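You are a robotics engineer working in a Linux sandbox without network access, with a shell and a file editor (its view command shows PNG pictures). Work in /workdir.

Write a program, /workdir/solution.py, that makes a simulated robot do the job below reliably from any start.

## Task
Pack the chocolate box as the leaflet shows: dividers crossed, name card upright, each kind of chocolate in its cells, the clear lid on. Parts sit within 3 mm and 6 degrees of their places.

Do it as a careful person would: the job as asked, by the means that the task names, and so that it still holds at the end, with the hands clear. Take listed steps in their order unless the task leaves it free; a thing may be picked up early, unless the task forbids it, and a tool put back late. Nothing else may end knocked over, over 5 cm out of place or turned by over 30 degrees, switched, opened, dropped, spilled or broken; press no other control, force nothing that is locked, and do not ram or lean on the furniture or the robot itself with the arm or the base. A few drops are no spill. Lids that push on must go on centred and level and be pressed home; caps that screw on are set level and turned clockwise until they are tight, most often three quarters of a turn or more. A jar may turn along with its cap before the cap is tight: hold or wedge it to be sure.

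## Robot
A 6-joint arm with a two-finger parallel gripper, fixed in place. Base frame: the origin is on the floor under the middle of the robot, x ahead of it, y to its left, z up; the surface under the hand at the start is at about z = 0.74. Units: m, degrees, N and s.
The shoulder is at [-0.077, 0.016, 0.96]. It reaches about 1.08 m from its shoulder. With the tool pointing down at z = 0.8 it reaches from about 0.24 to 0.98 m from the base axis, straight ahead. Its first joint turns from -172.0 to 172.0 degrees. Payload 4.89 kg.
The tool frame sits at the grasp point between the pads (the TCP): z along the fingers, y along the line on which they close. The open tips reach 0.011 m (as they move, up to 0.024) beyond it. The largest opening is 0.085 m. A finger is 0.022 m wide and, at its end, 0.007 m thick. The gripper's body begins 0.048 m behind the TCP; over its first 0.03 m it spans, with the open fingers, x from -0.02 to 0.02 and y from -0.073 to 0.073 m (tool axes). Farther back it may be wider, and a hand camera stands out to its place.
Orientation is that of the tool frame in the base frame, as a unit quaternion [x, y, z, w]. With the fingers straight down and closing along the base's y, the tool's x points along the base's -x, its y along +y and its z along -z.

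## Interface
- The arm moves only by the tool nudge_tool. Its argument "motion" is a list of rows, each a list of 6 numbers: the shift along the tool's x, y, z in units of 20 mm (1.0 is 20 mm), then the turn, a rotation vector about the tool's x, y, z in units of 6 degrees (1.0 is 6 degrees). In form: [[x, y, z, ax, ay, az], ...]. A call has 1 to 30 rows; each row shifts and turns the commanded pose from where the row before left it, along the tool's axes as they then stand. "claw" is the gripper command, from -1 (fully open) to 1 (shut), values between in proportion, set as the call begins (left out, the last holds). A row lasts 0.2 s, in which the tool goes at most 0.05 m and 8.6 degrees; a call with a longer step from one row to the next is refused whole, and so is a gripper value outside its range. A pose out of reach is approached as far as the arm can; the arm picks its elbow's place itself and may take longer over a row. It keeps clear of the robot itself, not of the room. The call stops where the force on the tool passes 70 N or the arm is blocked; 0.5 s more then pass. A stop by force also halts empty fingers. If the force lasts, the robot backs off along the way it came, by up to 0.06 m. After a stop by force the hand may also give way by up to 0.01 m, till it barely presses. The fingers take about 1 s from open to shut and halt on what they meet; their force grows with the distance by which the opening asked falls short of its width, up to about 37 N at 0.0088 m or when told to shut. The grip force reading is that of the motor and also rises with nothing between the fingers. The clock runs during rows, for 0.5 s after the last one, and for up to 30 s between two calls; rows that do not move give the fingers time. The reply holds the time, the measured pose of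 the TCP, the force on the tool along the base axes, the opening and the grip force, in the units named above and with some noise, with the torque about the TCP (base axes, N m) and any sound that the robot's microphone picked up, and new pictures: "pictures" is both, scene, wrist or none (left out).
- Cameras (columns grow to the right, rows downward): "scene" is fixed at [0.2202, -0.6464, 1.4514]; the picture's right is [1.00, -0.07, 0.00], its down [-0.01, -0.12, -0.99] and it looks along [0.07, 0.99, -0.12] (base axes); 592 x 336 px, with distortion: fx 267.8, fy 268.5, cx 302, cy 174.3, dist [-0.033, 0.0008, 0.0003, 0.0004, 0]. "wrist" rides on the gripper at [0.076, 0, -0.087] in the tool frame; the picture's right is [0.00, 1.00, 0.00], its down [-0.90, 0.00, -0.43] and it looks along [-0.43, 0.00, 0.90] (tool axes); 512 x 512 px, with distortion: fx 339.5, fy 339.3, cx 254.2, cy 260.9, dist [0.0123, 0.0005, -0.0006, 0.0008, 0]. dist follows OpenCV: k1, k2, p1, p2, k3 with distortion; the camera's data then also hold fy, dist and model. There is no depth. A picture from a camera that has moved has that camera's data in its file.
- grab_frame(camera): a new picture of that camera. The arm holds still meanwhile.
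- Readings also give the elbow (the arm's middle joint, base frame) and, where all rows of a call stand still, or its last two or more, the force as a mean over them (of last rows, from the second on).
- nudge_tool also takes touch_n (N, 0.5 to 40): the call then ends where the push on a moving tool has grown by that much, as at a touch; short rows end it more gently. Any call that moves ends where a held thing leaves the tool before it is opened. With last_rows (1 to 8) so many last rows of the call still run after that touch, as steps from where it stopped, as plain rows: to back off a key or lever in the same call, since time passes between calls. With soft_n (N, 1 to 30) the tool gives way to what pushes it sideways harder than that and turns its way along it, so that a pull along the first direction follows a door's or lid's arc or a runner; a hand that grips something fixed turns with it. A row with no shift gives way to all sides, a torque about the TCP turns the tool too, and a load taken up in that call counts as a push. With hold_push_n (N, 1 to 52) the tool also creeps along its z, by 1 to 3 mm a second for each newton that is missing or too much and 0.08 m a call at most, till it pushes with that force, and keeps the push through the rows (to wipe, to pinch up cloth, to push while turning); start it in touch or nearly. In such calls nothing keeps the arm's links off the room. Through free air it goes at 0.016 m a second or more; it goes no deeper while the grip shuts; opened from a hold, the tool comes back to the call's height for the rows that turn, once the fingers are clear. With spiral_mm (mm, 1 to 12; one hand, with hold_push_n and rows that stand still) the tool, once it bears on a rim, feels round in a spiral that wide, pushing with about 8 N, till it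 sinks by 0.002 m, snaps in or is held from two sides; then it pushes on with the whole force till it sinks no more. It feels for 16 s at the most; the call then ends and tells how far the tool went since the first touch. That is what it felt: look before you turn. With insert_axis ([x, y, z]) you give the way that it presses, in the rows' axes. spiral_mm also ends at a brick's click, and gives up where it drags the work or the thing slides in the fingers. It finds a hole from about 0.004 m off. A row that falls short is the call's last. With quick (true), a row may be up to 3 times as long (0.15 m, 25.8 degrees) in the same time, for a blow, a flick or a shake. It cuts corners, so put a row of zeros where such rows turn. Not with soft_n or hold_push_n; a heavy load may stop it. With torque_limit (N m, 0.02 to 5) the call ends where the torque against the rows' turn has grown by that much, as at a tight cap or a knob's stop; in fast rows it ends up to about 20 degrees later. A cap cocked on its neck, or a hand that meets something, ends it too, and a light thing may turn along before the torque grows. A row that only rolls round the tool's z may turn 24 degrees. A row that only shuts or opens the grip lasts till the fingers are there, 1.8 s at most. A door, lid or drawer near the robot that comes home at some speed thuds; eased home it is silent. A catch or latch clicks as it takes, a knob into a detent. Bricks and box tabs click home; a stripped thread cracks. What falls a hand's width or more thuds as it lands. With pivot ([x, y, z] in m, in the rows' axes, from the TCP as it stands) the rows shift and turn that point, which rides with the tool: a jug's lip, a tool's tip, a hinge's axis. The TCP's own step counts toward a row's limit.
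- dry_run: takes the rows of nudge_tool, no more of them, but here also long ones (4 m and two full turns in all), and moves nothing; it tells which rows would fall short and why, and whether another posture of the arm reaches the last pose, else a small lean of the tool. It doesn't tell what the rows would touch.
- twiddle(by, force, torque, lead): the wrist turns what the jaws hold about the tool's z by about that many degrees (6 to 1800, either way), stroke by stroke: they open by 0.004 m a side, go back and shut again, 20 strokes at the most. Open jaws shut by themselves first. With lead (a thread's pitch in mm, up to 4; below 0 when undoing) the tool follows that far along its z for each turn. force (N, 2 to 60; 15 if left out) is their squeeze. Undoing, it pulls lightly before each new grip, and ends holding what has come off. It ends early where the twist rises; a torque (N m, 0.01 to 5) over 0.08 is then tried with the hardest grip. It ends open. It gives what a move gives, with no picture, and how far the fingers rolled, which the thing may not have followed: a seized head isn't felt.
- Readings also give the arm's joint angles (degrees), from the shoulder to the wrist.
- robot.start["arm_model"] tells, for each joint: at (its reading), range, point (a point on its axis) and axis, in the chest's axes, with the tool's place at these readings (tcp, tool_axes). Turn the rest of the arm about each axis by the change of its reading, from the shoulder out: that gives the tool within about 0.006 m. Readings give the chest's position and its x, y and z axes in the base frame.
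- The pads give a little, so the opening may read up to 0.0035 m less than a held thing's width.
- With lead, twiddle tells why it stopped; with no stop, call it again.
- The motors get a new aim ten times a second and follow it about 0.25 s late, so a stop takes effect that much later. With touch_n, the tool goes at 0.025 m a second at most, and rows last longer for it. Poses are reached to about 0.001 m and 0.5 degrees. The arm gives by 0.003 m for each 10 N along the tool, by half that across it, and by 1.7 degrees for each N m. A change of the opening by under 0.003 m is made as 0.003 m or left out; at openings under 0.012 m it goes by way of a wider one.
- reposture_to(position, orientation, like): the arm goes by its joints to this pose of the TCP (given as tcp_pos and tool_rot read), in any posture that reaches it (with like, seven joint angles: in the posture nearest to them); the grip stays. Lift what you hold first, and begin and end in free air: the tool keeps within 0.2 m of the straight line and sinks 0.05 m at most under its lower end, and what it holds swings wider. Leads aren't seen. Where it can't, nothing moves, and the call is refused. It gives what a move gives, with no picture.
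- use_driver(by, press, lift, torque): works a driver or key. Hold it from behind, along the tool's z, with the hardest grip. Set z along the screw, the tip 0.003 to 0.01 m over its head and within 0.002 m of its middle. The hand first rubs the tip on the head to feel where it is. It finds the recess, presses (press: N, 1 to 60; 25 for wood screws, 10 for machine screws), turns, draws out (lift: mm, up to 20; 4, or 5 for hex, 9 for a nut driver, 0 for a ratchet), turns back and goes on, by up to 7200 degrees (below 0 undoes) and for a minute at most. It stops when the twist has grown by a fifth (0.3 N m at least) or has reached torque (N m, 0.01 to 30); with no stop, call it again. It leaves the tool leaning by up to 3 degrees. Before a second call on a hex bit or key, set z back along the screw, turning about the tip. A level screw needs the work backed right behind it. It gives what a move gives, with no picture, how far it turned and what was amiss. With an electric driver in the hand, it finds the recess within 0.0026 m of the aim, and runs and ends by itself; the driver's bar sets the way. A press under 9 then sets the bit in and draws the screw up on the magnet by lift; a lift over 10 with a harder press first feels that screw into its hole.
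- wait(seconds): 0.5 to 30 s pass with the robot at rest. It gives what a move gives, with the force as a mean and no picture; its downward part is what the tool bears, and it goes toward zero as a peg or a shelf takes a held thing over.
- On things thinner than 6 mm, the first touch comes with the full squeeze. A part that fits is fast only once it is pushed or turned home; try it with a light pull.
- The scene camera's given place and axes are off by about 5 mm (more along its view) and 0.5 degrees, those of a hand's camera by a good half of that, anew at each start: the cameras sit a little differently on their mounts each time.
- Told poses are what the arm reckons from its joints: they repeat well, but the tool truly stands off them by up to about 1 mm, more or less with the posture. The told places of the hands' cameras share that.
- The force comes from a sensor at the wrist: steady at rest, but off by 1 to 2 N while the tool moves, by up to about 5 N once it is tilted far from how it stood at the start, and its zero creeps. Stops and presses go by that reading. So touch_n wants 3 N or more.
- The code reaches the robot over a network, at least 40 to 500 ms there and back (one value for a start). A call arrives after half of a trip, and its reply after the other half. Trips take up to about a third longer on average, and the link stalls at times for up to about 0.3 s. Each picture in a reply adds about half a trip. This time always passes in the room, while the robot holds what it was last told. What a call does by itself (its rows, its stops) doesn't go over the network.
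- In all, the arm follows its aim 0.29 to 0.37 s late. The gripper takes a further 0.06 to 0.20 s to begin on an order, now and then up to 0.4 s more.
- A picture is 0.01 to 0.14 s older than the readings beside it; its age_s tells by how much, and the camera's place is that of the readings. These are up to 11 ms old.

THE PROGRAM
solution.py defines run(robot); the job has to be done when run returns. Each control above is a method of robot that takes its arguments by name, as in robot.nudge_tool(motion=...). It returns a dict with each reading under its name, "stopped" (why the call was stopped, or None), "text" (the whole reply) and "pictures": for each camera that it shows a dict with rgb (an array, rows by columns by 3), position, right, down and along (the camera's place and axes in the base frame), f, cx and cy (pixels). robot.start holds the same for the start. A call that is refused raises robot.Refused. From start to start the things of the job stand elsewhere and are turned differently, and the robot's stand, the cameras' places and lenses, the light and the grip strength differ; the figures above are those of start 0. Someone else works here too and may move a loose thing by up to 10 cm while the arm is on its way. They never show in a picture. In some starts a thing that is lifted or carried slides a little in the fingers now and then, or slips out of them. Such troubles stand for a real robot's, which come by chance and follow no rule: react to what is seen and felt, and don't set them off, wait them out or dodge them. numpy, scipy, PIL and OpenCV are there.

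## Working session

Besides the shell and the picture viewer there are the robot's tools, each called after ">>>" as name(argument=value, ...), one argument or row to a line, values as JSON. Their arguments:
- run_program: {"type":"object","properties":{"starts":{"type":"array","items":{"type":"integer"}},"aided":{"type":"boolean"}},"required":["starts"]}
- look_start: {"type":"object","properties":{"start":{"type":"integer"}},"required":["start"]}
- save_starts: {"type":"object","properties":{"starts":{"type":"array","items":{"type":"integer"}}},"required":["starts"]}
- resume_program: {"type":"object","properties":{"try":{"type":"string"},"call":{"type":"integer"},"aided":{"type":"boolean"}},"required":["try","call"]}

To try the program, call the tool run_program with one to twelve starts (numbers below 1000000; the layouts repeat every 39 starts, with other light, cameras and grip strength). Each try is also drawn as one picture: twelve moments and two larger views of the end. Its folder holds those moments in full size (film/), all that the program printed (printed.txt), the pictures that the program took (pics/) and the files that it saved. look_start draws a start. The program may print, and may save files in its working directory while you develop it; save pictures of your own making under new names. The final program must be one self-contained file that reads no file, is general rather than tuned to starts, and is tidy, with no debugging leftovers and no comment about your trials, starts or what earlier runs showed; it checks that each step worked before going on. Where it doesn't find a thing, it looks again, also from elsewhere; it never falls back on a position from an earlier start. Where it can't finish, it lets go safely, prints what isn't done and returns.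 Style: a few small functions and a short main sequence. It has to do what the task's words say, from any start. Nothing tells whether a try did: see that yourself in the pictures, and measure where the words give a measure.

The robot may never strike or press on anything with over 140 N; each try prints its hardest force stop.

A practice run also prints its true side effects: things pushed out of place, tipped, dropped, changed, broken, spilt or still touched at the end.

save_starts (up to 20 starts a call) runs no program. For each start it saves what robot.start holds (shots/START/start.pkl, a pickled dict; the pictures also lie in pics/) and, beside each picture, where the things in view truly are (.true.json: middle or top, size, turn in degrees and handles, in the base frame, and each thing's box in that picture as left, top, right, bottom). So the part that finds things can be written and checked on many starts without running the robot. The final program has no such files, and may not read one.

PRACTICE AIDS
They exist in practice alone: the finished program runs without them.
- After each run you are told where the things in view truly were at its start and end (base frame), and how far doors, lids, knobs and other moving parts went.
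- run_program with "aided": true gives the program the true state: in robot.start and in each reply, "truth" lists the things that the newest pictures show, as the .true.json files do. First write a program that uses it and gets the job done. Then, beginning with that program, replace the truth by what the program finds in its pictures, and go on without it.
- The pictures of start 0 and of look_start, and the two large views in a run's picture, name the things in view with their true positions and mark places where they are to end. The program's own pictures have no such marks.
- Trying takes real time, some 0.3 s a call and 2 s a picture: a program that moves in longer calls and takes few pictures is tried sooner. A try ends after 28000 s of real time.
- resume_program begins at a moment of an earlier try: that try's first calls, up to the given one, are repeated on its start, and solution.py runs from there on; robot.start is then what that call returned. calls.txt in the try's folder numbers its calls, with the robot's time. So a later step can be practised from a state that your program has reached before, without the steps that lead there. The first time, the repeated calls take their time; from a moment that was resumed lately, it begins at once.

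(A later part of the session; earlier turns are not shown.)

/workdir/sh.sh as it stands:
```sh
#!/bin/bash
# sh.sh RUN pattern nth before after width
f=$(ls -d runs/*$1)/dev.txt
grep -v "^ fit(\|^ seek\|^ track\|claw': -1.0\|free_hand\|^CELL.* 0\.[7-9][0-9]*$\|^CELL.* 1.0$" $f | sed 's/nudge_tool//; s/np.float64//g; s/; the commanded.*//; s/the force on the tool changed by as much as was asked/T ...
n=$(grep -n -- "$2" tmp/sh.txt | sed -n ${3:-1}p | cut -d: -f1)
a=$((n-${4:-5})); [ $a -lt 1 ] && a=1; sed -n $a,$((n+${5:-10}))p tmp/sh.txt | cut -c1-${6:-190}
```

```bash
cd /workdir && ./sh.sh 024_start119 "MARKS" 1 0 60 200 | sed 's/(., ., 0.0120).*//'
```

```text
MARKS [((1.19), (0.1)), ((-1.2), (-0.1)), ((1.19), (0.1)), ((-1.2), (-0.1))]
 find_part(., ., long divider) -> [104.3, 529.9, 753.5] yaw 172.56 tilt 84.0
 plan_rescue(., long divider, [104.3, 529.9, 753.5] yaw 172.56 tilt 84.0) -> ([104.9, 535.4, 777.2] yaw 172.56 tilt 174.0, [-0.0, -8.0, 22.9] yaw -0.00 tilt 90.0, 0.0270)
look #50
 plan_rescue(., long divider, [104.3, 529.9, 753.5] yaw 172.56 tilt 84.0) -> ([104.9, 535.4, 777.2] yaw 172.56 tilt 174.0, [-0.0, -8.0, 22.9] yaw -0.00 tilt 90.0, 0.0270)
   #51  {'claw': 0.365} tcp [0.4515, 0.3902, 0.983] F [0.5, 0.5, -0.8] w 0.0272 g 0.0
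   #54  {'touch_n': 4} tcp [0.1048, 0.5359, 0.7794] F [-0.8, 0.6, 0.1] w 0.0272 g 0.0 STOP stopped in row 17: TOUCH
 lower(., [104.9, 535.6, 775.2] yaw 172.56 tilt 174.0) -> 0.0042
   #56  {'claw': 1.0} tcp [0.1047, 0.5356, 0.783] F [-0.3, 1.3, 8.3] w 0.0061 g 23.0
 set_up TROUBLE it slipped out of the fingers
 recover TROUBLE it slipped out of the fingers
 fit_part TROUBLE it slipped out of the fingers
look #63 #65 #67 #69 #71 #73 #75 #77
 find_fallen(., ., long divider, 
MARKS [((0.54), (1.0)), ((-0.32), (-1.0)), ((0.54), (1.0)), ((-0.32), (-1.0))]
 find_part(., ., long divider) -> [105.4, 538.7, 753.8] yaw 172.74 tilt 0.7
 plan_rescue(., long divider, [105.4, 538.7, 753.8] yaw 172.74 tilt 0.7) -> ([105.5, 539.0, 787.2] yaw 172.74 tilt 179.3, [0.0, 0.0, 33.4] yaw -0.00 tilt 180.0, 0.0190)
 recover(., ., long divider) -> [105.4, 538.7, 753.8] yaw 172.74 tilt 0.0
   #78  {'claw': 0.576} tcp [0.1494, 0.5221, 0.8751] F [0.0, 0.5, -1.2] w 0.0184 g 0.0
look #81
 fit_slot(., long divider, [105.4, 538.7, 753.8] yaw 172.74 tilt 0.0) -> ([105.2, 538.6, 753.8] yaw 172.71 tilt 0.0, 0.8810)
look #83
 fit_slot(., long divider, [105.2, 538.6, 753.8] yaw 172.71 tilt 0.0) -> ([105.5, 538.6, 753.8] yaw 172.67 tilt 0.0, 0.9261)
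   #84  {'touch_n': 6} tcp [0.1054, 0.538, 0.786] F [0.1, 0.4, -0.9] w 0.0184 g 0.0
 lower(., [105.5, 538.6, 786.2] yaw 172.67 tilt 180.0, 6, 0.0040) -> -0.0002
   #85  {'claw': 1.0} tcp [0.1054, 0.538, 0.7859] F [0.1, 0.1, -1.1] w 0.0027 g 19.2
 take_part(., ., long divider, [105.4, 538.7, 753.8] yaw 172.74 tilt 0.0) -> [-0.1, -0.0, 32.1] yaw -0.00 tilt 180.0
look #89
 fit_hold(., long divider, [-0.1, -0.0, 32.1] yaw -0.00 tilt 180.0) -> ([0.3, -0.6, 32.1] yaw -0.15 tilt 180.0, 0.9688)
   #91  {'touch_n': 6} tcp [0.3391, 0.6002, 0.7776] F [-0.3, 0.4, -0.4] w 0.0027 g 19.2 STOP stopped in row 16: TOUCH
 lower(., [338.9, 600.3, 774.1] yaw -178.37 tilt 180.0, 6, 0.0015) -> 0.0035
   #92  {'claw': 0.725} tcp [0.3391, 0.6001, 0.7777] F [0.0, 0.1, -0.7] w 0.0119 g 0.0
 insert(., long divider, box [338.1, 615.7, 740.0] yaw -178.22 tilt 0.0, [-0.1, -0.0, 32.1] yaw -0.00 tilt 180.0) -> None
look #98
PLACE long divider [0.6, -0.3, 0.0] 0.92
 in_place(., long divider, box [338.0, 616.1, 740.0] yaw -178.01 tilt 0.0) -> True
 fit_part(., ., long divider) -> None
```

```bash
cd /workdir && ls && wc -l src/*.py && cat build.py && cat src/a_core.py
```

```text
build.py
cal1.py
cb.py
ch.py
col.py
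cov.py
crop.py
dv.py
e1.py
e2.py
e3.py
e4.py
ed.py
gain.py
geo.py
ic.py
lg.sh
lib0.py
m1.py
mm.py
mont.py
pics
runs
sh.sh
shapefit.py
shots
solution.py
src
start0
sv.py
t1.py
t10.py
t11.py
t12.py
t13.py
t14.py
t15.py
t16.py
t17.py
t18.py
t19.py
t2.py
t20.py
t21.py
t22.py
t23.py
t24.py
t25.py
t3.py
t4.py
t5.py
t6.py
t7.py
t8.py
t9.py
tmp
tt.py
vis.py
  567 src/a_core.py
  126 src/b_find.py
  147 src/c_parts.py
  118 src/d_sweets.py
  130 src/e_scene.py
  187 src/f_pack.py
   91 src/g_lid.py
  161 src/h_fallen.py
   39 src/y_main.py
   46 src/zdev.py
 1612 total
import sys,glob
parts=[open(f).read().strip() for f in sorted(glob.glob('src/[a-y]_*.py'))]
text='\n\n\n'.join(parts)+'\n'
if len(sys.argv)>1 and sys.argv[1]!='final':
    text+='\n\n'+open('src/zdev.py').read()
    for f in sys.argv[1:]:
        if f!='dev': text+='\n\n'+open(f).read()
open('solution.py','w').write(text)
compile(text,'solution.py','exec'); print(len(text.splitlines()),'lines')
"""Pack the chocolate box in the leaflet's order: dividers, name card, chocolates, lid.

Lengths are in metres and angles in radians; poses are 4 x 4 matrices in the base frame.
The box's frame has x along its length and y toward the name card.
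"""
from itertools import product

import cv2
import numpy as np
from numpy.linalg import inv, norm
from scipy.optimize import least_squares
from scipy.spatial import Delaunay
from scipy.spatial.transform import Rotation

MM, DEG = 0.001, np.pi / 180
TABLE = 0.74
STILL = [0.0] * 6
AXIS = np.array([0.06, 0.0, 0.96])
ARM, SIDESTEP, LINK, WRIST = 0.817, 0.134, 0.1, 0.242
MOST_STRETCH, MOST_ROLL = 0.985, 160 * DEG
CARRY = TABLE + 0.115


class Trouble(Exception):
    """A step did not work."""


class Slip(Trouble):
    """What the fingers held has left them."""


# ---------------------------------------------------------------- geometry

def pose(place=(0, 0, 0), turn=(0, 0, 0)):
    matrix = np.eye(4)
    matrix[:3, :3] = cv2.Rodrigues(np.array(turn, float))[0]
    matrix[:3, 3] = place
    return matrix


def level(x, y, z, yaw=0.0):
    return pose((x, y, z), (0, 0, yaw))


def tool_pose(place, heading, lean=0.0):
    """Fingers down, the camera looking toward `heading`; a positive lean tips it back, and lifts it."""
    return pose(place, (0, 0, heading)) @ pose(turn=(0, np.pi + lean, 0))


def put(frame, points):
    return np.asarray(points) @ frame[:3, :3].T + frame[:3, 3]


def raised(frame, height):
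    return pose((0, 0, height)) @ frame


def wrap(angle, period=2 * np.pi):
    return (angle + period / 2) % period - period / 2


def yaw_of(frame):
    return np.arctan2(frame[1, 0], frame[0, 0])


def heading_of(tool):
    return np.arctan2(-tool[0, 1], tool[1, 1])


def tilt_of(frame):
    return np.arccos(np.clip(frame[2, 2], -1, 1))


def rotation_between(first, second):
    return Rotation.from_matrix(first[:3, :3].T @ second[:3, :3]).as_rotvec()


def block(*levels):
    """Corners of a convex solid from its (half length, half width, height) levels in mm."""
    return np.array([(i * a, j * b, z) for a, b, z in levels for i in (-1, 1) for j in (-1, 1)]) * MM


def turned(*levels):
    """Corners of a round solid from its (radius, height) levels in mm."""
    angles = np.arange(20) * np.pi / 10
    return np.array([(r * np.cos(t), r * np.sin(t), z) for r, z in levels for t in angles]) * MM


# ---------------------------------------------------------------- colours

def ramp(value, low, high):
    return np.clip((value - low) / (high - low), 0, 1)


def tones(colour):
    """Redness, yellowness and lightness, all zero on the grey table."""
    red, green, blue = np.moveaxis(np.log(np.maximum(colour, 0) + 0.04), -1, 0)
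    return red - green, green - blue, red


def crimson(red, yellow, light):
    return ramp(red - yellow, 0.2, 0.9)


def maroon(red, yellow, light):
    return np.maximum(crimson(red, yellow, light), 0.8 * ramp(red, 0.12, 0.3) * ramp(light, 0, -0.4))


def scarlet(red, yellow, light):
    return crimson(red, yellow, light) * ramp(red + light, 0.6, 1.2)


def berry(red, yellow, light):
    return ramp(red - yellow, 0.2, 0.45)


def gold(red, yellow, light):
    return ramp(yellow - 1.3 * red, 0.02, 0.2) * ramp(yellow, 0.15, 0.3)


def warm(red, yellow, light):
    return ramp(yellow, 0.1, 0.28)


def ivory(red, yellow, light):
    return np.clip(light + 2.5 * np.minimum(yellow, 0.2) - 4 * np.maximum(red - 0.08, 0), -0.8, 1)


def cream(red, yellow, light):
    return ramp(yellow, 0.05, 0.14) * ramp(red, 0.34, 0.2) * ramp(light - red, -0.45, -0.1)


def paper(red, yellow, light):
    return cream(red, yellow, light) * ramp(yellow, 0.36, 0.26)


def pale(red, yellow, light):
    return ramp(light - red, -0.8, -0.25) * ramp(yellow, 0.36, 0.22) * ramp(red, 0.4, 0.25)


def plain(red, yellow, light):
    return ramp(np.hypot(red, yellow), 0.22, 0.13) * ramp(light, -1.1, -0.8)


def bare(red, yellow, light):
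    return ramp(np.hypot(red, yellow), 0.18, 0.1) * ramp(np.abs(light + 0.1), 0.4, 0.2)


def rosy(red, yellow, light):
    return ramp(red - yellow, 0.15, 0.4) * ramp(light - red, -0.9, -0.5)


def brown(red, yellow, light):
    return ramp(red + yellow, 0.17, 0.4) * ramp(yellow, 0.0, 0.09) * ramp(red, 0.08, 0.18)


def black(red, yellow, light):
    return ramp(light - red, -0.35, -0.75) * ramp(yellow, 0.32, 0.2)


def sooty(red, yellow, light):
    return ramp(red - yellow, 0.5, 0.3) * ramp(light, -0.2, -0.45) * ramp(yellow, 0.25, 0.15)


def tawny(red, yellow, light):
    return ramp(yellow, 0.08, 0.2) * ramp(red, 0.24, 0.34) * ramp(yellow - red, 0.1, 0) * ramp(light, -0.8, -0.5)


def sombre(red, yellow, light):
    return np.minimum(red, 0.3) + np.clip(np.minimum(red, 0.3) - light, -0.1, 2) - 1.5 * ramp(red, 0.35, 0.8)


# ---------------------------------------------------------------- the hand

def finger_reach(width):
    return 0.0104 + np.sqrt(0.0572 ** 2 - (width / 2 - 0.0049) ** 2) - 0.043


def hand_shape(width):
    """Convex pieces of the gripper in the tool frame."""
    inner, tip = width / 2 / MM, finger_reach(width) / MM
    finger = [(11, inner, inner + 7, tip), (11, inner, inner + 13, tip - 28), (11, inner, inner + 25, tip - 36)]
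    links = [(14, inner, inner + 26, tip - 36), (20, 20, max(inner + 32, 64), -52), (20, 20, max(inner + 32, 64), -78)]
    pieces = [np.array([(i * x, side * y, z) for x, *span, z in piece for y in span for i in (-1, 1)]) * MM
              for piece in (finger, links) for side in (-1, 1)]
    return pieces + [block((20, 38, -55), (38, 45, -80), (38, 45, -150))]


def hand_points(width):
    """Points on the gripper, its camera and the wrist."""
    camera = put(pose((0.076, 0, -0.095)), block((14, 25, -14), (14, 25, 14)))
    points = [piece * (part, 1, 1) for piece in hand_shape(width) for part in (1, 0.5, 0)]
    across = [np.linspace(piece[i], piece[i + 2], 4)[1:3] for piece in hand_shape(width)[:2] for i in (0, 1)]
    return np.vstack(points + across + [camera, block((60, 60, -200), (60, 60, -290))])


def holding(height, turn, lean, width=0.02):
    """A thing's pose in the tool's frame when the fingertips are this high up its axis."""
    return inv(tool_pose((0, 0, height), turn, lean) @ pose((0, 0, -finger_reach(width))))


class Hand:
    """Moves the tool, and keeps track of the commanded pose on which the rows build."""

    def __init__(self, robot):
        self.robot = robot
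        self.state = robot.start
        self.aim = self.pose
        self.heading = self.joint_heading()
        self.mount = np.eye(4)
        self.held, self.origin, self.trail = 0.0, None, []

    @property
    def pose(self):
        return pose(self.state["tcp_pos"], Rotation.from_quat(self.state["tool_rot"]).as_rotvec())

    @property
    def width(self):
        return self.state["width"]

    def joint_heading(self):
        joints = self.state["joint angles"]
        rough = (joints[0] - joints[-1]) * DEG
        return rough + wrap(heading_of(self.aim) - rough)

    def path(self, goals, step):
        """Poses from the commanded one through the goals, a row apart, within the last joint's range."""
        poses, heading = [self.aim], self.heading
        for goal in goals:
            start, middle = poses[-1], arm_bearing(goal)
            swing = middle + wrap(heading_of(goal) - middle) - heading
            tip = rotation_between(start, level(0, 0, 0, -swing) @ goal)
            shift = goal[:3, 3] - start[:3, 3]
            count = int(max(norm(shift) / step, (abs(swing) + norm(tip)) / (8 * DEG))) + 1
            for part in np.arange(1, count + 1) / count:
                poses.append(level(0, 0, 0, swing * part) @ start @ pose(turn=tip * part))
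                poses[-1][:3, 3] = start[:3, 3] + shift * part
            heading += swing
        return poses

    def send(self, poses, **options):
        rows = [[*map(float, (inv(a) @ b)[:3, 3] / 0.02), *map(float, rotation_between(a, b) / (6 * DEG))]
                for a, b in zip(poses, poses[1:])]
        self.state = self.robot.nudge_tool(motion=rows, **options)
        self.follow(poses)
        if self.held:
            self.trail.append(self.aim[:3, 3])
        return self.state["stopped"]

    def move(self, *goals, step=0.035, **options):
        """Go through the goals; returns why the tool stopped early, or None."""
        poses = self.path(goals, step)
        for first in range(0, len(poses) - 1, 30):
            stopped = self.send(poses[first:first + 31], **options)
            self.check_hold()
            if stopped:
                return stopped
        return None

    def swivel(self, goal):
        """Turn the tool on the spot by the shortest way, carrying on after a stop."""
        for _ in range(2):
            turn = rotation_between(self.aim, goal)
            if not self.send([self.aim @ pose(turn=turn * part) for part in np.linspace(0, 1, 17)]):
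                return

    def travel(self, goal):
        """Up, across and down."""
        height = max(CARRY, self.aim[2, 3], goal[2, 3])
        over = [within_reach(raised(end, height - end[2, 3])) for end in (self.aim, goal)]
        near = norm(goal[:2, 3] - self.aim[:2, 3]) < 0.02 and norm(rotation_between(self.aim, goal)) < 10 * DEG
        stopped = self.move(*([] if near else over), goal)
        if stopped:
            raise Trouble(stopped)

    def follow(self, poses):
        """Bring the record of the commanded pose into line with a call's outcome."""
        now, self.aim = self.pose, poses[-1].copy()
        if self.state["stopped"]:
            steps = [a + (b - a) * part for a, b in zip(poses, poses[1:]) for part in np.linspace(0, 1, 60)]
            near = min(steps, key=lambda p: norm(p[:3, 3] - now[:3, 3]) + 0.05 * norm(p[:3, :3] - now[:3, :3]))
            self.aim = pose(near[:3, 3], Rotation.from_matrix(near[:3, :3]).as_rotvec())
        miss, twist = now[:3, 3] - self.aim[:3, 3], rotation_between(self.aim, now)
        if norm(self.state["contact_force"]) < 4 or self.state["stopped"]:
            self.aim = self.aim @ pose(turn=twist * (1 if norm(twist) > 1.2 * DEG else 0.04))
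            self.aim[:3, 3] += miss * (1 if norm(miss) > 2.5 * MM else 0.15)
        self.heading = self.joint_heading()

    def grip(self, width):
        self.held = 0.0
        if width < 0.085 or self.width < 0.083:
            self.robot.nudge_tool(motion=[STILL] * 3, claw=float(np.clip(1 - width / 0.0425, -1, 1)))
            self.state = self.robot.nudge_tool(motion=[STILL] * 2)

    def take(self, name, least, most):
        """Shut the fingers on a thing whose width lies between these."""
        self.grip(0)
        if not least < self.width < most:
            self.grip(self.width + 0.008)
            raise Trouble(f"the {name} is not between the fingers")
        self.held, self.origin, self.trail = self.width, self.aim, [self.aim[:3, 3]]

    def check_hold(self):
        if self.held and (self.width < self.held / 2 or "left the tool" in (self.state["stopped"] or "")):
            self.held = 0.0
            raise Slip("it slipped out of the fingers")

    def let_go(self, opening=0.009):
        self.grip(self.width + opening)
        self.rise(0.035)

    def rise(self, height):
        self.move(within_reach(raised(self.aim, height)), step=0.009)

    def lower(self, goal, force=4, step=0.003):
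        """Go down to a pose or to a touch; returns how high above the pose the tool is."""
        self.move(goal, step=step, touch_n=force)
        return self.pose[2, 3] - goal[2, 3]

    def set_down(self, goal, doubt=0.005):
        """Carry what is held to about this pose, feel for the surface under it and let go."""
        self.travel(within_reach(raised(goal, doubt + 0.015)))
        self.lower(raised(goal, -doubt), step=0.002)
        if not self.state["stopped"]:
            raise Trouble("there is nothing to set it down on")
        self.let_go()

    def press(self, force):
        self.state = self.robot.nudge_tool(motion=[STILL] * 8, hold_push_n=force)
        self.aim = self.pose

    def look_at(self, place, distance, heading=None, slant=20 * DEG):
        """A picture with a place this far below the camera and `slant` ahead of it, leaning if it is far."""
        heading = bearing(place) if heading is None else heading
        back = pose((distance * np.tan(slant) - 0.076, 0, 0.087 - distance))
        options = [tool_pose(place, heading, lean * DEG) @ back for lean in (0, -8, 8, -16, 16, -24)]
        self.travel(within_reach(next(filter(reachable, options), min(options, key=stretch))))
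        return self.look()

    def look(self):
        self.state = self.robot.nudge_tool(motion=[STILL] * 2, pictures="wrist")
        self.check_hold()
        return View(self.state["pictures"]["wrist"], self.mount, self.pose, self.width)


def bearing(place):
    """The direction of a place from the first joint's axis."""
    return np.arctan2(place[1] - AXIS[1], place[0] - AXIS[0])


def arm_bearing(tool):
    """The first joint's angle at this pose of the tool."""
    wrist = put(tool, (0, 0, -WRIST))
    return bearing(wrist) - np.arcsin(min(SIDESTEP / norm((wrist - AXIS)[:2]), 1))


def wrist_axes(tool):
    """The directions of the fourth and the fifth joint's axes at this pose."""
    across = level(0, 0, 0, arm_bearing(tool))[:3, 1]
    link = np.cross(tool[:3, 2], across)
    return across, link / norm(link)


def stretch(tool):
    """How much of the arm's length this pose takes."""
    across, link = wrist_axes(tool)
    return norm(put(tool, (0, 0, -WRIST)) - LINK * link - SIDESTEP * across - AXIS) / ARM


def roll_of(tool):
    """How far the last joint is from its middle at this pose."""
    return np.arccos(np.clip(-tool[:3, 0] @ wrist_axes(tool)[1], -1, 1))


def reachable(tool):
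    clear_of_base = norm((put(tool, (0, 0, -WRIST)) - AXIS)[:2]) > 0.3
    return clear_of_base and stretch(tool) < MOST_STRETCH and roll_of(tool) < MOST_ROLL


def within_reach(tool):
    """The pose, drawn toward the robot as far as needed."""
    while stretch(tool) > MOST_STRETCH:
        tool = pose(level(0, 0, 0, bearing(tool[:3, 3]))[:3, 0] * -0.005) @ tool
    return tool


# ---------------------------------------------------------------- pictures

class View:
    """A white-balanced picture with its camera, and with the gripper masked out."""

    def __init__(self, picture, mount=np.eye(4), tool=None, width=0.085):
        rgb = picture["rgb"].astype(np.float32)
        bright = rgb.max(2)
        grey = (bright > 60) & (bright < 240) & (bright - rgb.min(2) < 0.22 * bright)
        self.colour = rgb / (np.median(rgb[grey], 0) if grey.mean() > 0.01 else 128)
        self.tones = tones(cv2.GaussianBlur(self.colour, (0, 0), 0.7))
        self.lens = np.array([[picture["f"], 0, picture["cx"]], [0, picture["fy"], picture["cy"]], [0, 0, 1]])
        self.dist = np.array(picture["dist"], float)
        axes = np.array([picture["right"], picture["down"], picture["along"]]).T
        self.told = pose(picture["position"], Rotation.from_matrix(axes).as_rotvec())
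        self.mount, self.tool, self.width = mount, tool, width
        self.hidden = np.zeros(bright.shape, bool)
        if tool is not None:
            self.hidden = self.covered(hand_shape(width), tool, 6)

    @property
    def camera(self):
        return self.told @ self.mount

    def pixels(self, points):
        local = put(inv(self.camera), points)
        depth = np.maximum(local[..., 2], 0.01)
        x, y = local[..., 0] / depth, local[..., 1] / depth
        k1, k2, p1, p2 = self.dist[:4]
        r = np.minimum(x * x + y * y, 3)
        gain = 1 + k1 * r + k2 * r * r
        bent = [x * gain + 2 * p1 * x * y + p2 * (r + 2 * x * x), y * gain + 2 * p2 * x * y + p1 * (r + 2 * y * y)]
        return np.stack(bent, -1) * self.lens[[0, 1], [0, 1]] + self.lens[:2, 2]

    def rays(self, pixels):
        flat = cv2.undistortPoints(np.array(pixels, float).reshape(-1, 1, 2), self.lens, self.dist)[:, 0]
        return np.c_[flat, np.ones(len(flat))] @ self.camera[:3, :3].T

    def on_plane(self, pixels, height):
        eye, rays = self.camera[:3, 3], self.rays(pixels)
        return eye + rays * ((height - eye[2]) / np.minimum(rays[:, 2:], -0.01))

    def sample(self, pixels):
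        at = np.float32(pixels)
        return cv2.remap(self.colour, at[..., 0], at[..., 1], cv2.INTER_CUBIC, borderMode=cv2.BORDER_REPLICATE)

    def covered(self, shape, frame, margin=0):
        mask = np.zeros(self.colour.shape[:2], np.uint8)
        for piece in shape:
            cv2.fillConvexPoly(mask, cv2.convexHull(np.int32(self.pixels(put(frame, piece)).round())), 1)
        return cv2.dilate(mask, disc(margin)) > 0

    def shows(self, pixels, border=5):
        rows, columns = self.hidden.shape
        inside = np.clip(pixels, border, [columns - 1 - border, rows - 1 - border])
        return (inside == pixels).all(-1) & ~self.hidden[np.int32(inside[..., 1]), np.int32(inside[..., 0])]


class Chart:
    """How much of a colour the pictures show on a level plane, seen from straight above."""

    def __init__(self, views, colour, middle, span, cell=0.003):
        steps = np.arange(-span, span, cell)
        self.cell, self.points = cell, middle + np.stack(np.meshgrid(steps, steps, [0]), -1)[:, :, 0]
        total, count = 0, 0
        for view in views:
            pixels = np.float32(view.pixels(self.points))
            rays = self.points - view.camera[:3, 3]
            weight = view.shows(pixels) * (rays[..., 2] / norm(rays, axis=2)) ** 10
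            total = total + weight * cv2.remap(colour(*view.tones), pixels[..., 0], pixels[..., 1], cv2.INTER_LINEAR)
            count = count + weight
        self.share = np.float32(np.where(count > 0, total / np.maximum(count, 1e-12), 0.3))

    def around(self, inner, outer):
        """For each place: the colour's share in a ring round it."""
        ring = disc(round(outer / self.cell))
        hole = round(inner / self.cell)
        ring = ring - np.pad(disc(hole), len(ring) // 2 - hole) * (hole > 0)
        return cv2.filter2D(self.share, -1, np.float32(ring / ring.sum()))

    def contrast(self, shape, yaw, margin):
        """For each place: the colour's share in the shape's footprint, less that in a margin round it."""
        half = int((max(norm(piece[:, :2], axis=1).max() for piece in shape) + margin) / self.cell) + 2
        inside = np.zeros((2 * half + 1,) * 2, np.uint8)
        for piece in shape:
            corners = (put(level(0, 0, 0, yaw), piece)[:, :2] / self.cell + half) * 16
            cv2.fillConvexPoly(inside, cv2.convexHull(np.int32(corners)), 1, shift=4)
        around = cv2.dilate(inside, disc(round(margin / self.cell))) - inside
        return cv2.filter2D(self.share, -1, np.float32(inside / inside.sum() - around / around.sum()))

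    def best(self, shape, yaws, weight=1):
        """The level pose in which the shape stands out most, and by how much."""
        peaks = [(*cv2.minMaxLoc(self.contrast(shape, yaw, 0.012) * weight)[1::2], yaw) for yaw in yaws]
        score, at, yaw = max(peaks)
        return level(*self.points[at[::-1]][:2], TABLE, yaw), score


def disc(radius):
    return cv2.getStructuringElement(cv2.MORPH_ELLIPSE, (2 * radius + 1,) * 2)


def silhouette(view, shape, frame, spacing=3, screens=()):
    """Points of a shape on its outline where no screen hides it, and the outward normals there in the picture."""
    hulls = []
    for piece in [*shape, *screens]:
        pixels = view.pixels(put(frame, piece))
        order = cv2.convexHull(np.float32(pixels), returnPoints=False)[:, 0]
        along = np.roll(pixels[order], -1, 0) - pixels[order]
        length = norm(along, axis=1) + 1e-9
        hulls.append((piece[order], pixels[order], along[:, ::-1] * (1, -1) / length[:, None], length))
    found = []
    for number, (corners, _, normals, length) in enumerate(hulls[:len(shape)]):
        ends = np.cumsum(np.minimum(length, 900))
        stations = np.arange(spacing / 2, ends[-1], spacing)
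        side = np.searchsorted(ends, stations)
        back = (ends[side] - stations) / np.minimum(length, 900)[side]
        points = corners[side] * back[:, None] + np.roll(corners, -1, 0)[side] * (1 - back[:, None])
        pixels = view.pixels(put(frame, points))
        keep = view.shows(pixels)
        for _, others, outward, _ in hulls[:number] + hulls[number + 1:]:
            keep &= (((pixels + 0.4 * normals[side])[:, None] - others) * outward).sum(2).max(1) > 0
        found.append(np.c_[points, normals[side]][keep])
    found = np.vstack(found)
    return found[:, :3], found[:, 3:]


def edges_near(view, pixels, normals, colour, reach):
    """Where the colour ends along each normal, to a fraction of a pixel, and whether it does."""
    steps = np.arange(-reach - 3, reach + 3.1, 0.5)
    profile = view.sample(pixels[:, None] + steps[:, None] * normals[:, None])
    score = colour(*tones(profile))
    drop = (score[:, :-6] + score[:, 1:-5] - score[:, 5:-1] - score[:, 6:])[:, 3:-3] / 2
    best = (drop - 0.1 * np.abs(steps[6:-6]) / reach).argmax(1) + 6
    window = profile[np.arange(len(pixels))[:, None], best[:, None] + np.arange(-5, 6)]
    inner, outer = window[:, :2].mean(1, keepdims=True), window[:, -2:].mean(1, keepdims=True)
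    share = ((window - outer) * (inner - outer)).sum(2) / (((inner - outer) ** 2).sum(2) + 1e-6)
    found = pixels + normals * (steps[best] + (np.clip(share, -0.1, 1.1).sum(1) - 5.5) / 2)[:, None]
    return found, (drop.max(1) > 0.2) & view.shows(found)


def fit(views, shape, colour, place, spread, reaches=(12, 6, 3, 3), screens=()):
    """Fit a shape's outline to the pictures.

    place(numbers, view) gives the shape's pose; the numbers start at zero and may stray by about
    `spread`. Returns the numbers and the share of the outline that lies on an edge.
    """
    numbers, spread = np.zeros(len(spread)), np.array(spread)
    for reach in reaches:
        marks, expected, scale = [], 0, max(0.5, reach / 5)
        for view in views:
            frame = place(numbers * spread, view)
            points, normals = silhouette(view, shape, frame, screens=screens)
            expected += len(points)
            if len(points):
                found, good = edges_near(view, view.pixels(put(frame, points)), normals, colour, reach)
                marks.append((view, points[good], normals[good], found[good]))

        def misses(trial):
            return np.concatenate([((view.pixels(put(place(trial * spread, view), points)) - found) * normals).sum(1)
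                                   for view, points, normals, found in marks])

        def costs(trial):
            miss = misses(trial) / scale
            return np.r_[scale * np.sign(miss) * np.sqrt(np.log1p(miss ** 2)), 0.5 * trial]

        if expected < 12:
            return numbers * spread, 0.0
        numbers = least_squares(costs, numbers, max_nfev=12).x
    slack = 3.0 if np.allclose(views[0].mount, np.eye(4)) else 1.3
    return numbers * spread, (np.abs(misses(numbers)) < slack).sum() / expected


def best_of(fits):
    return max(fits, key=lambda each: each[1])


def fit_level(views, shape, colour, guess, stray=0.01, **options):
    """The pose of a thing that stands on a level surface, and how well it fits, allowing for an error in height."""
    spread = (stray, stray, 0.0003, 10 * stray)
    (x, y, _, yaw), match = fit(views, shape, colour, lambda n, _: guess @ level(*n), spread, **options)
    return guess @ level(x, y, 0, yaw), match
```

```bash
cd /workdir && cat src/b_find.py src/c_parts.py
```

```text
# ---------------------------------------------------------------- box, rack and lid

BOX = [block((88.5, 72.5, 0), (88.5, 72.5, 5.3)), block((83.7, 67.7, 0), (83.7, 67.7, 22.7))]
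RACK = [block((45, 97, 0), (45, 97, 14))]
LOOP = np.array([(x, side * y, z) for x, y, *heights in ((5, 4.7, 37, 46.6), (26, 11, 37, 54), (34, 10, 40, 49))
                 for side in (-1, 1) for z in heights]) * MM
LID = [block((5, 72.3, 36.9), (5, 72.3, 37.2)), block((6, 7.5, 37), (6, 7.5, 51.5)), LOOP, LOOP * (-1, 1, 1)]


class Thing:
    """A large thing on the table, known by its colour and outline."""

    def __init__(self, name, shape, colour, edge, height):
        self.name, self.shape, self.colour, self.edge, self.height = name, shape, colour, edge, height
        self.pose, self.first, self.moved, self.screens, self.trail = None, None, 0.0, [], []

    def fit(self, views, guess, stray=0.01, reaches=(20, 10, 5, 3)):
        return fit_level(views, self.shape, self.edge, guess, stray, reaches=reaches, screens=self.screens)

    def track(self, view):
        """Correct the pose a little from a close picture; tells whether the thing is still there."""
        frame, match = self.fit([view], self.pose, 0.0007, (6, 3, 3))
        if match > 0.6:
            self.pose = frame
        return match > 0.6

    def search(self, views):
        """The likeliest pose in these pictures, and how well it fits."""
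        middle = np.mean([view.on_plane(view.lens[:2, 2], TABLE + self.height)[0] for view in views], 0)
        span = 0.6 if len(views) > 1 else min(1.25 * norm(middle - views[0].camera[:3, 3]), 0.6)
        turns = np.arange(-180, 180, 5) * DEG if self.pose is None else yaw_of(self.pose) + np.arange(-90, 90, 5) * DEG
        guess, score = Chart(views, self.colour, middle, span).best(self.shape, turns)
        guesses = [guess] + [guess @ level(0, 0, 0, np.pi / 2)] * (self.pose is None)
        frame, match = best_of(self.fit(views, each) for each in guesses)
        return frame, min(match, 1.6 * score)

    def update(self, views, least=0.55):
        """Follow the thing to where these pictures show it; tells whether they do."""
        found = [(None, 0) if self.pose is None else self.fit(views, self.pose, 0.003, (12, 6, 3, 3))]
        if found[0][1] < 0.8:
            found.append(self.search(views))
        frame, match = best_of(found)
        if match >= least:
            self.moved = np.inf if self.pose is None else norm((frame - self.pose)[:3, 3])
            self.pose = frame
        return match >= least


def look_about(hand):
    """Pictures all round from where the hand is."""
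    place = np.r_[hand.aim[:2, 3], TABLE + 0.38]
    for turn in (0, 55, 105, -55, -105):
        hand.travel(within_reach(tool_pose(place, bearing(place) + turn * DEG, -22 * DEG)))
        yield hand.look()


def close_view(hand, thing):
    view = hand.look_at(thing.pose[:3, 3], 0.25)
    if not thing.update([view]):
        raise Trouble(f"the {thing.name} is not where it seemed to be")
    return view


def seek(hand, thing):
    """Look where a thing was last seen, then from higher up, then all round; returns a picture of it."""
    for height in (0.25, 0.42) if thing.pose is not None else ():
        view = hand.look_at(thing.pose[:3, 3], height)
        if thing.update([view]):
            return view if height < 0.3 and thing.moved < 0.02 else close_view(hand, thing)
    sightings = []
    for view in look_about(hand):
        frame, match = thing.search([view])
        if norm(frame[:2, 3]) < 1.1:
            sightings.append((match, frame[:3, 3]))
            if match > 0.7:
                break
    for _, place in sorted(sightings, key=lambda each: -each[0])[:3]:
        if thing.update([hand.look_at(place, 0.42)]):
            return close_view(hand, thing)
    raise Trouble(f"the {thing.name} is not to be seen")


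def survey(hand, middle, number):
    """Pictures of the table round a place, from other standpoints each time."""
    views, (farther, aside) = [], ((0, 0), (0.04, 9), (-0.07, -9), (0.04, -15), (-0.07, 15))[number % 5]
    for radius, lean, turns in ((0.53, 7, (26, 0, -28)), (0.75, -12, (-26, -4, 20))):
        for way in bearing(middle) + (np.array(turns) + aside) * DEG:
            hand.travel(tool_pose(put(level(*AXIS[:2], TABLE, way), (radius + farther, 0, 0.36)), way, lean * DEG))
            views.append(hand.look())
    return views


def front_score(views, box):
    """How much more gold lettering the front wall shows than the back wall."""
    x, z = np.meshgrid(np.linspace(-0.03, 0.03, 60), np.linspace(0.009, 0.019, 8))
    scores = []
    for side in (-1, 1):
        view = max(views, key=lambda each: side * put(inv(box), each.camera[:3, 3])[1])
        red, yellow, _ = tones(view.sample(view.pixels(put(box, np.stack([x, x * 0 + side * 0.0677, z], -1)))))
        scores.append(np.percentile(yellow - red, 85))
    return scores[0] - scores[1]


def calibrate(hand, box):
    """Look at the box from four sides, to learn how the camera sits and which wall is the front."""
    seek(hand, box)
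    views = []
    for quarter, height, slant, aside in ((0, 0.19, 20, 0.03), (1, 0.24, 34, -0.05), (2, 0.3, 8, 0.08), (3, 0.22, 34, 0)):
        heading = yaw_of(box.pose) + quarter * np.pi / 2
        middle = bearing(box.pose[:3, 3]) - 11 * DEG
        heading = middle + np.clip(wrap(heading - middle), -150 * DEG, 150 * DEG)
        place = put(level(*box.pose[:3, 3], heading), (0, aside, 0))
        views.append(hand.look_at(place, height, heading, slant * DEG))

    def place(numbers, view):
        view.mount = pose(numbers[3:6], numbers[6:])
        return box.pose @ level(numbers[0], numbers[1], 0, numbers[2])

    spread = [0.01, 0.01, 0.1] + [0.003] * 3 + [0.35 * DEG] * 3
    numbers, _ = fit(views, box.shape, box.edge, place, spread, (20, 10, 5, 3, 3), box.screens)
    frame = [place(numbers, view) for view in views][0]
    matches = [fit([view], box.shape, box.edge, lambda *_: frame, [1], (3,), box.screens)[1] for view in views]
    front = front_score(views, frame)
    if min(matches) < 0.6 or abs(front) < 0.05:
        raise Trouble("the pictures of the box disagree")
    hand.mount, box.pose = views[0].mount, frame @ level(0, 0, 0, 0 if front > 0 else np.pi)
# ---------------------------------------------------------------- dividers and card

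FLOOR = 0.005
CARD_SCREEN = block((81, 3, 10), (81, 5, 34))
SIDESTEPS = ((0, 0), (0, 0.8), (0, -0.8), (1.2, 0), (-1.2, 0), (0, 1.6), (0, -1.6), (1.2, 0.8), (-1.2, -0.8),
             (1.2, -0.8), (-1.2, 0.8), (2.4, 0), (-2.4, 0))


class Part:
    """A divider or the card: its frame is at the middle of its lower edge, with x along it.

    `marks` are its notches, or the berries on the card's front; `trail` is where it was last carried.
    """

    def __init__(self, name, length, height, marks, slot, place):
        self.name, self.length, self.height = name, length * MM, height * MM
        self.is_card, self.marks = name == "name card", np.array(marks) * MM
        self.colour, self.edge = (paper, ivory) if self.is_card else (gold, gold)
        self.shape = [block((length / 2 - 3, 1.5, 0), (length / 2, 1.5, 4), (length / 2, 1.5, height))]
        self.middle = pose((0, 0, self.height / 2))
        self.slot = level(0, slot * MM, 0.008)
        self.place = level(place[0] * MM, place[1] * MM, FLOOR, place[2] * DEG)
        self.trail, self.fitted = [], False


def make_parts():
    long = ("long divider", 159, 16, [(x, 0, 12.5) for x in (-40, 0, 40)])
    short = ("short divider", 118, 16, [(x, 0, 3.5) for x in (-20, 20)])
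    card = ("name card", 158, 32, [(x, -1.5, 22.5) for x in (-63.5, 63.5)])
    return [Part(*long, -80, (0, 16, 0)), Part(*long, -48, (0, -24, 0)), Part(*short, -16, (0, -4, 90)),
            Part(*short, 16, (-40, -4, 90)), Part(*short, 48, (40, -4, 90)), Part(*card, 80, (0, 62.3, 0))]


def ways_home(part, box, hold):
    """The tool's poses that put a held part in its place, the easiest first."""
    turns = [0] if part.is_card else [0, np.pi]
    return sorted((box @ part.place @ level(0, 0, 0, turn) @ inv(hold) for turn in turns), key=roll_of)


def choose_hold(part, frame, box):
    """How to hold a part so that both its slot in the rack and its place are within reach."""
    options = []
    for lean in np.array([0, -8, 8, -16, 16, -24, 24]) * DEG:
        for turn in (0, np.pi):
            hold = holding(part.height - 0.008 + 0.008 * abs(np.sin(lean)), turn, lean)
            ends = [raised(frame @ inv(hold), 0.04), ways_home(part, box, hold)[0]]
            if all(map(reachable, ends)):
                options.append((20 * abs(lean) + max(map(roll_of, ends)), hold))
    if not options:
        raise Trouble(f"the {part.name} is out of reach")
    return min(options, key=lambda each: each[0])[1]


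def fit_hold(view, part, hold):
    """How a part sits between the fingers, and how well that fits the picture."""
    spread = (0.006, 0.0005, 0.004, 0.4 * DEG)
    (x, y, _, yaw), match = fit([view], part.shape, part.edge, lambda n, _: view.tool @ hold @ level(*n), spread, (24, 4, 3))
    return hold @ level(x, y, 0, yaw), match


def fit_slot(view, part, frame):
    """Where a part stands in the rack, in whose slots it may lean."""
    def leaning(angle):
        turn = pose((0, 0, 0.008), (angle, 0, 0)) @ pose((0, 0, -0.008))
        return fit_level([view], [put(turn, part.shape[0])], part.edge, frame)

    return best_of(leaning(angle * DEG) for angle in (0, -4, 4, -8, 8))


def take_part(hand, scene, part, frame):
    """Lift a standing part by its upper edge; returns its pose in the tool's frame."""
    hold = choose_hold(part, frame, scene.box.pose)
    part.trail = [frame[:3, 3]]
    hand.grip(0.018)
    for height in (0.04, 0.022):
        hand.travel(raised(frame @ inv(hold), height))
        frame, match = fit_slot(hand.look(), part, frame)
        if match < 0.5:
            raise Trouble(f"the {part.name} is not where it stood")
    if hand.lower(frame @ inv(hold), 6, 0.004) > 0.003:
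        raise Trouble(f"the fingers met something at the {part.name}")
    hand.take(part.name, 0.001, 0.006)
    hold[[0, 2], 3] = (inv(hand.pose) @ frame)[[0, 2], 3]
    part.trail = hand.trail
    scene.note_taken()
    hand.rise(0.03)
    return hold


def hover(hand, box, goal):
    """Go to a pose given in the box's frame, following the box if it has moved; returns a picture from there."""
    for _ in range(3):
        hand.travel(within_reach(box.pose @ goal))
        view = hand.look()
        if box.track(view):
            return view
        seek(hand, box)
    raise Trouble("the box is hard to see")


def press_home(hand, part, box):
    """Press on a part's upper edge with the shut fingers."""
    hand.grip(0)
    tool = box.pose @ part.place @ inv(holding(part.height, 0, 0))
    tool = min((tool, tool @ level(0, 0, 0, np.pi)), key=roll_of)
    hand.travel(raised(tool, 0.015))
    high = hand.lower(raised(tool, -0.002), 6, 0.0015) - 0.002
    hand.rise(0.03)
    if high > 0.002:
        raise Trouble(f"the {part.name} stands too high")


def insert(hand, part, box, hold):
    """Lower a held part into its slots, trying a little to the sides if it meets something."""
    for along, across in SIDESTEPS:
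        view = hover(hand, box, raised(inv(box.pose) @ ways_home(part, box.pose, hold)[0], 0.026))
        hold, match = fit_hold(view, part, hold)
        if match < 0.4:
            raise Trouble(f"the {part.name} has turned in the fingers")
        home = ways_home(part, box.pose, hold @ level(along * MM, across * MM, 0))[0]
        hand.move(raised(home, 0.02), step=0.004)
        high = hand.lower(raised(home, -0.003), 6, 0.0015) - 0.003
        if high < 0.005:
            hand.let_go()
            return press_home(hand, part, box) if high > 0.0012 else None
        hand.move(raised(home, 0.026), step=0.006)
    raise Trouble(f"the {part.name} does not go into its slots")


def in_place(view, part, box):
    """Whether a picture shows the part's upper edge where it belongs."""
    half, top = part.length / 2 / MM, part.height / MM
    upper, rest = block((half, 1.5, top - 6), (half, 1.5, top)), block((half + 6, 1.5, 0), (half + 6, 1.5, top - 3))
    shift, match = fit([view], [upper], part.edge, lambda n, _: box.pose @ part.place @ level(*n), (0.002, MM, MM), (5, 3), [rest])
    dbg('PLACE', part.name, r3(shift), round(match, 2))
    return match > 0.65 and norm(shift * (0.4, 1, 1)) < 0.003


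def fit_part(hand, scene, part):
    hand.grip(0.085)
    seek(hand, scene.rack)
    frame = recover(hand, scene, part) if part.trail else scene.rack.pose @ part.slot
    insert(hand, part, scene.box, take_part(hand, scene, part, frame))
    hand.grip(0.085)
    if not in_place(seek(hand, scene.box), part, scene.box):
        raise Trouble(f"the {part.name} is not in its place")
    part.fitted = True
```

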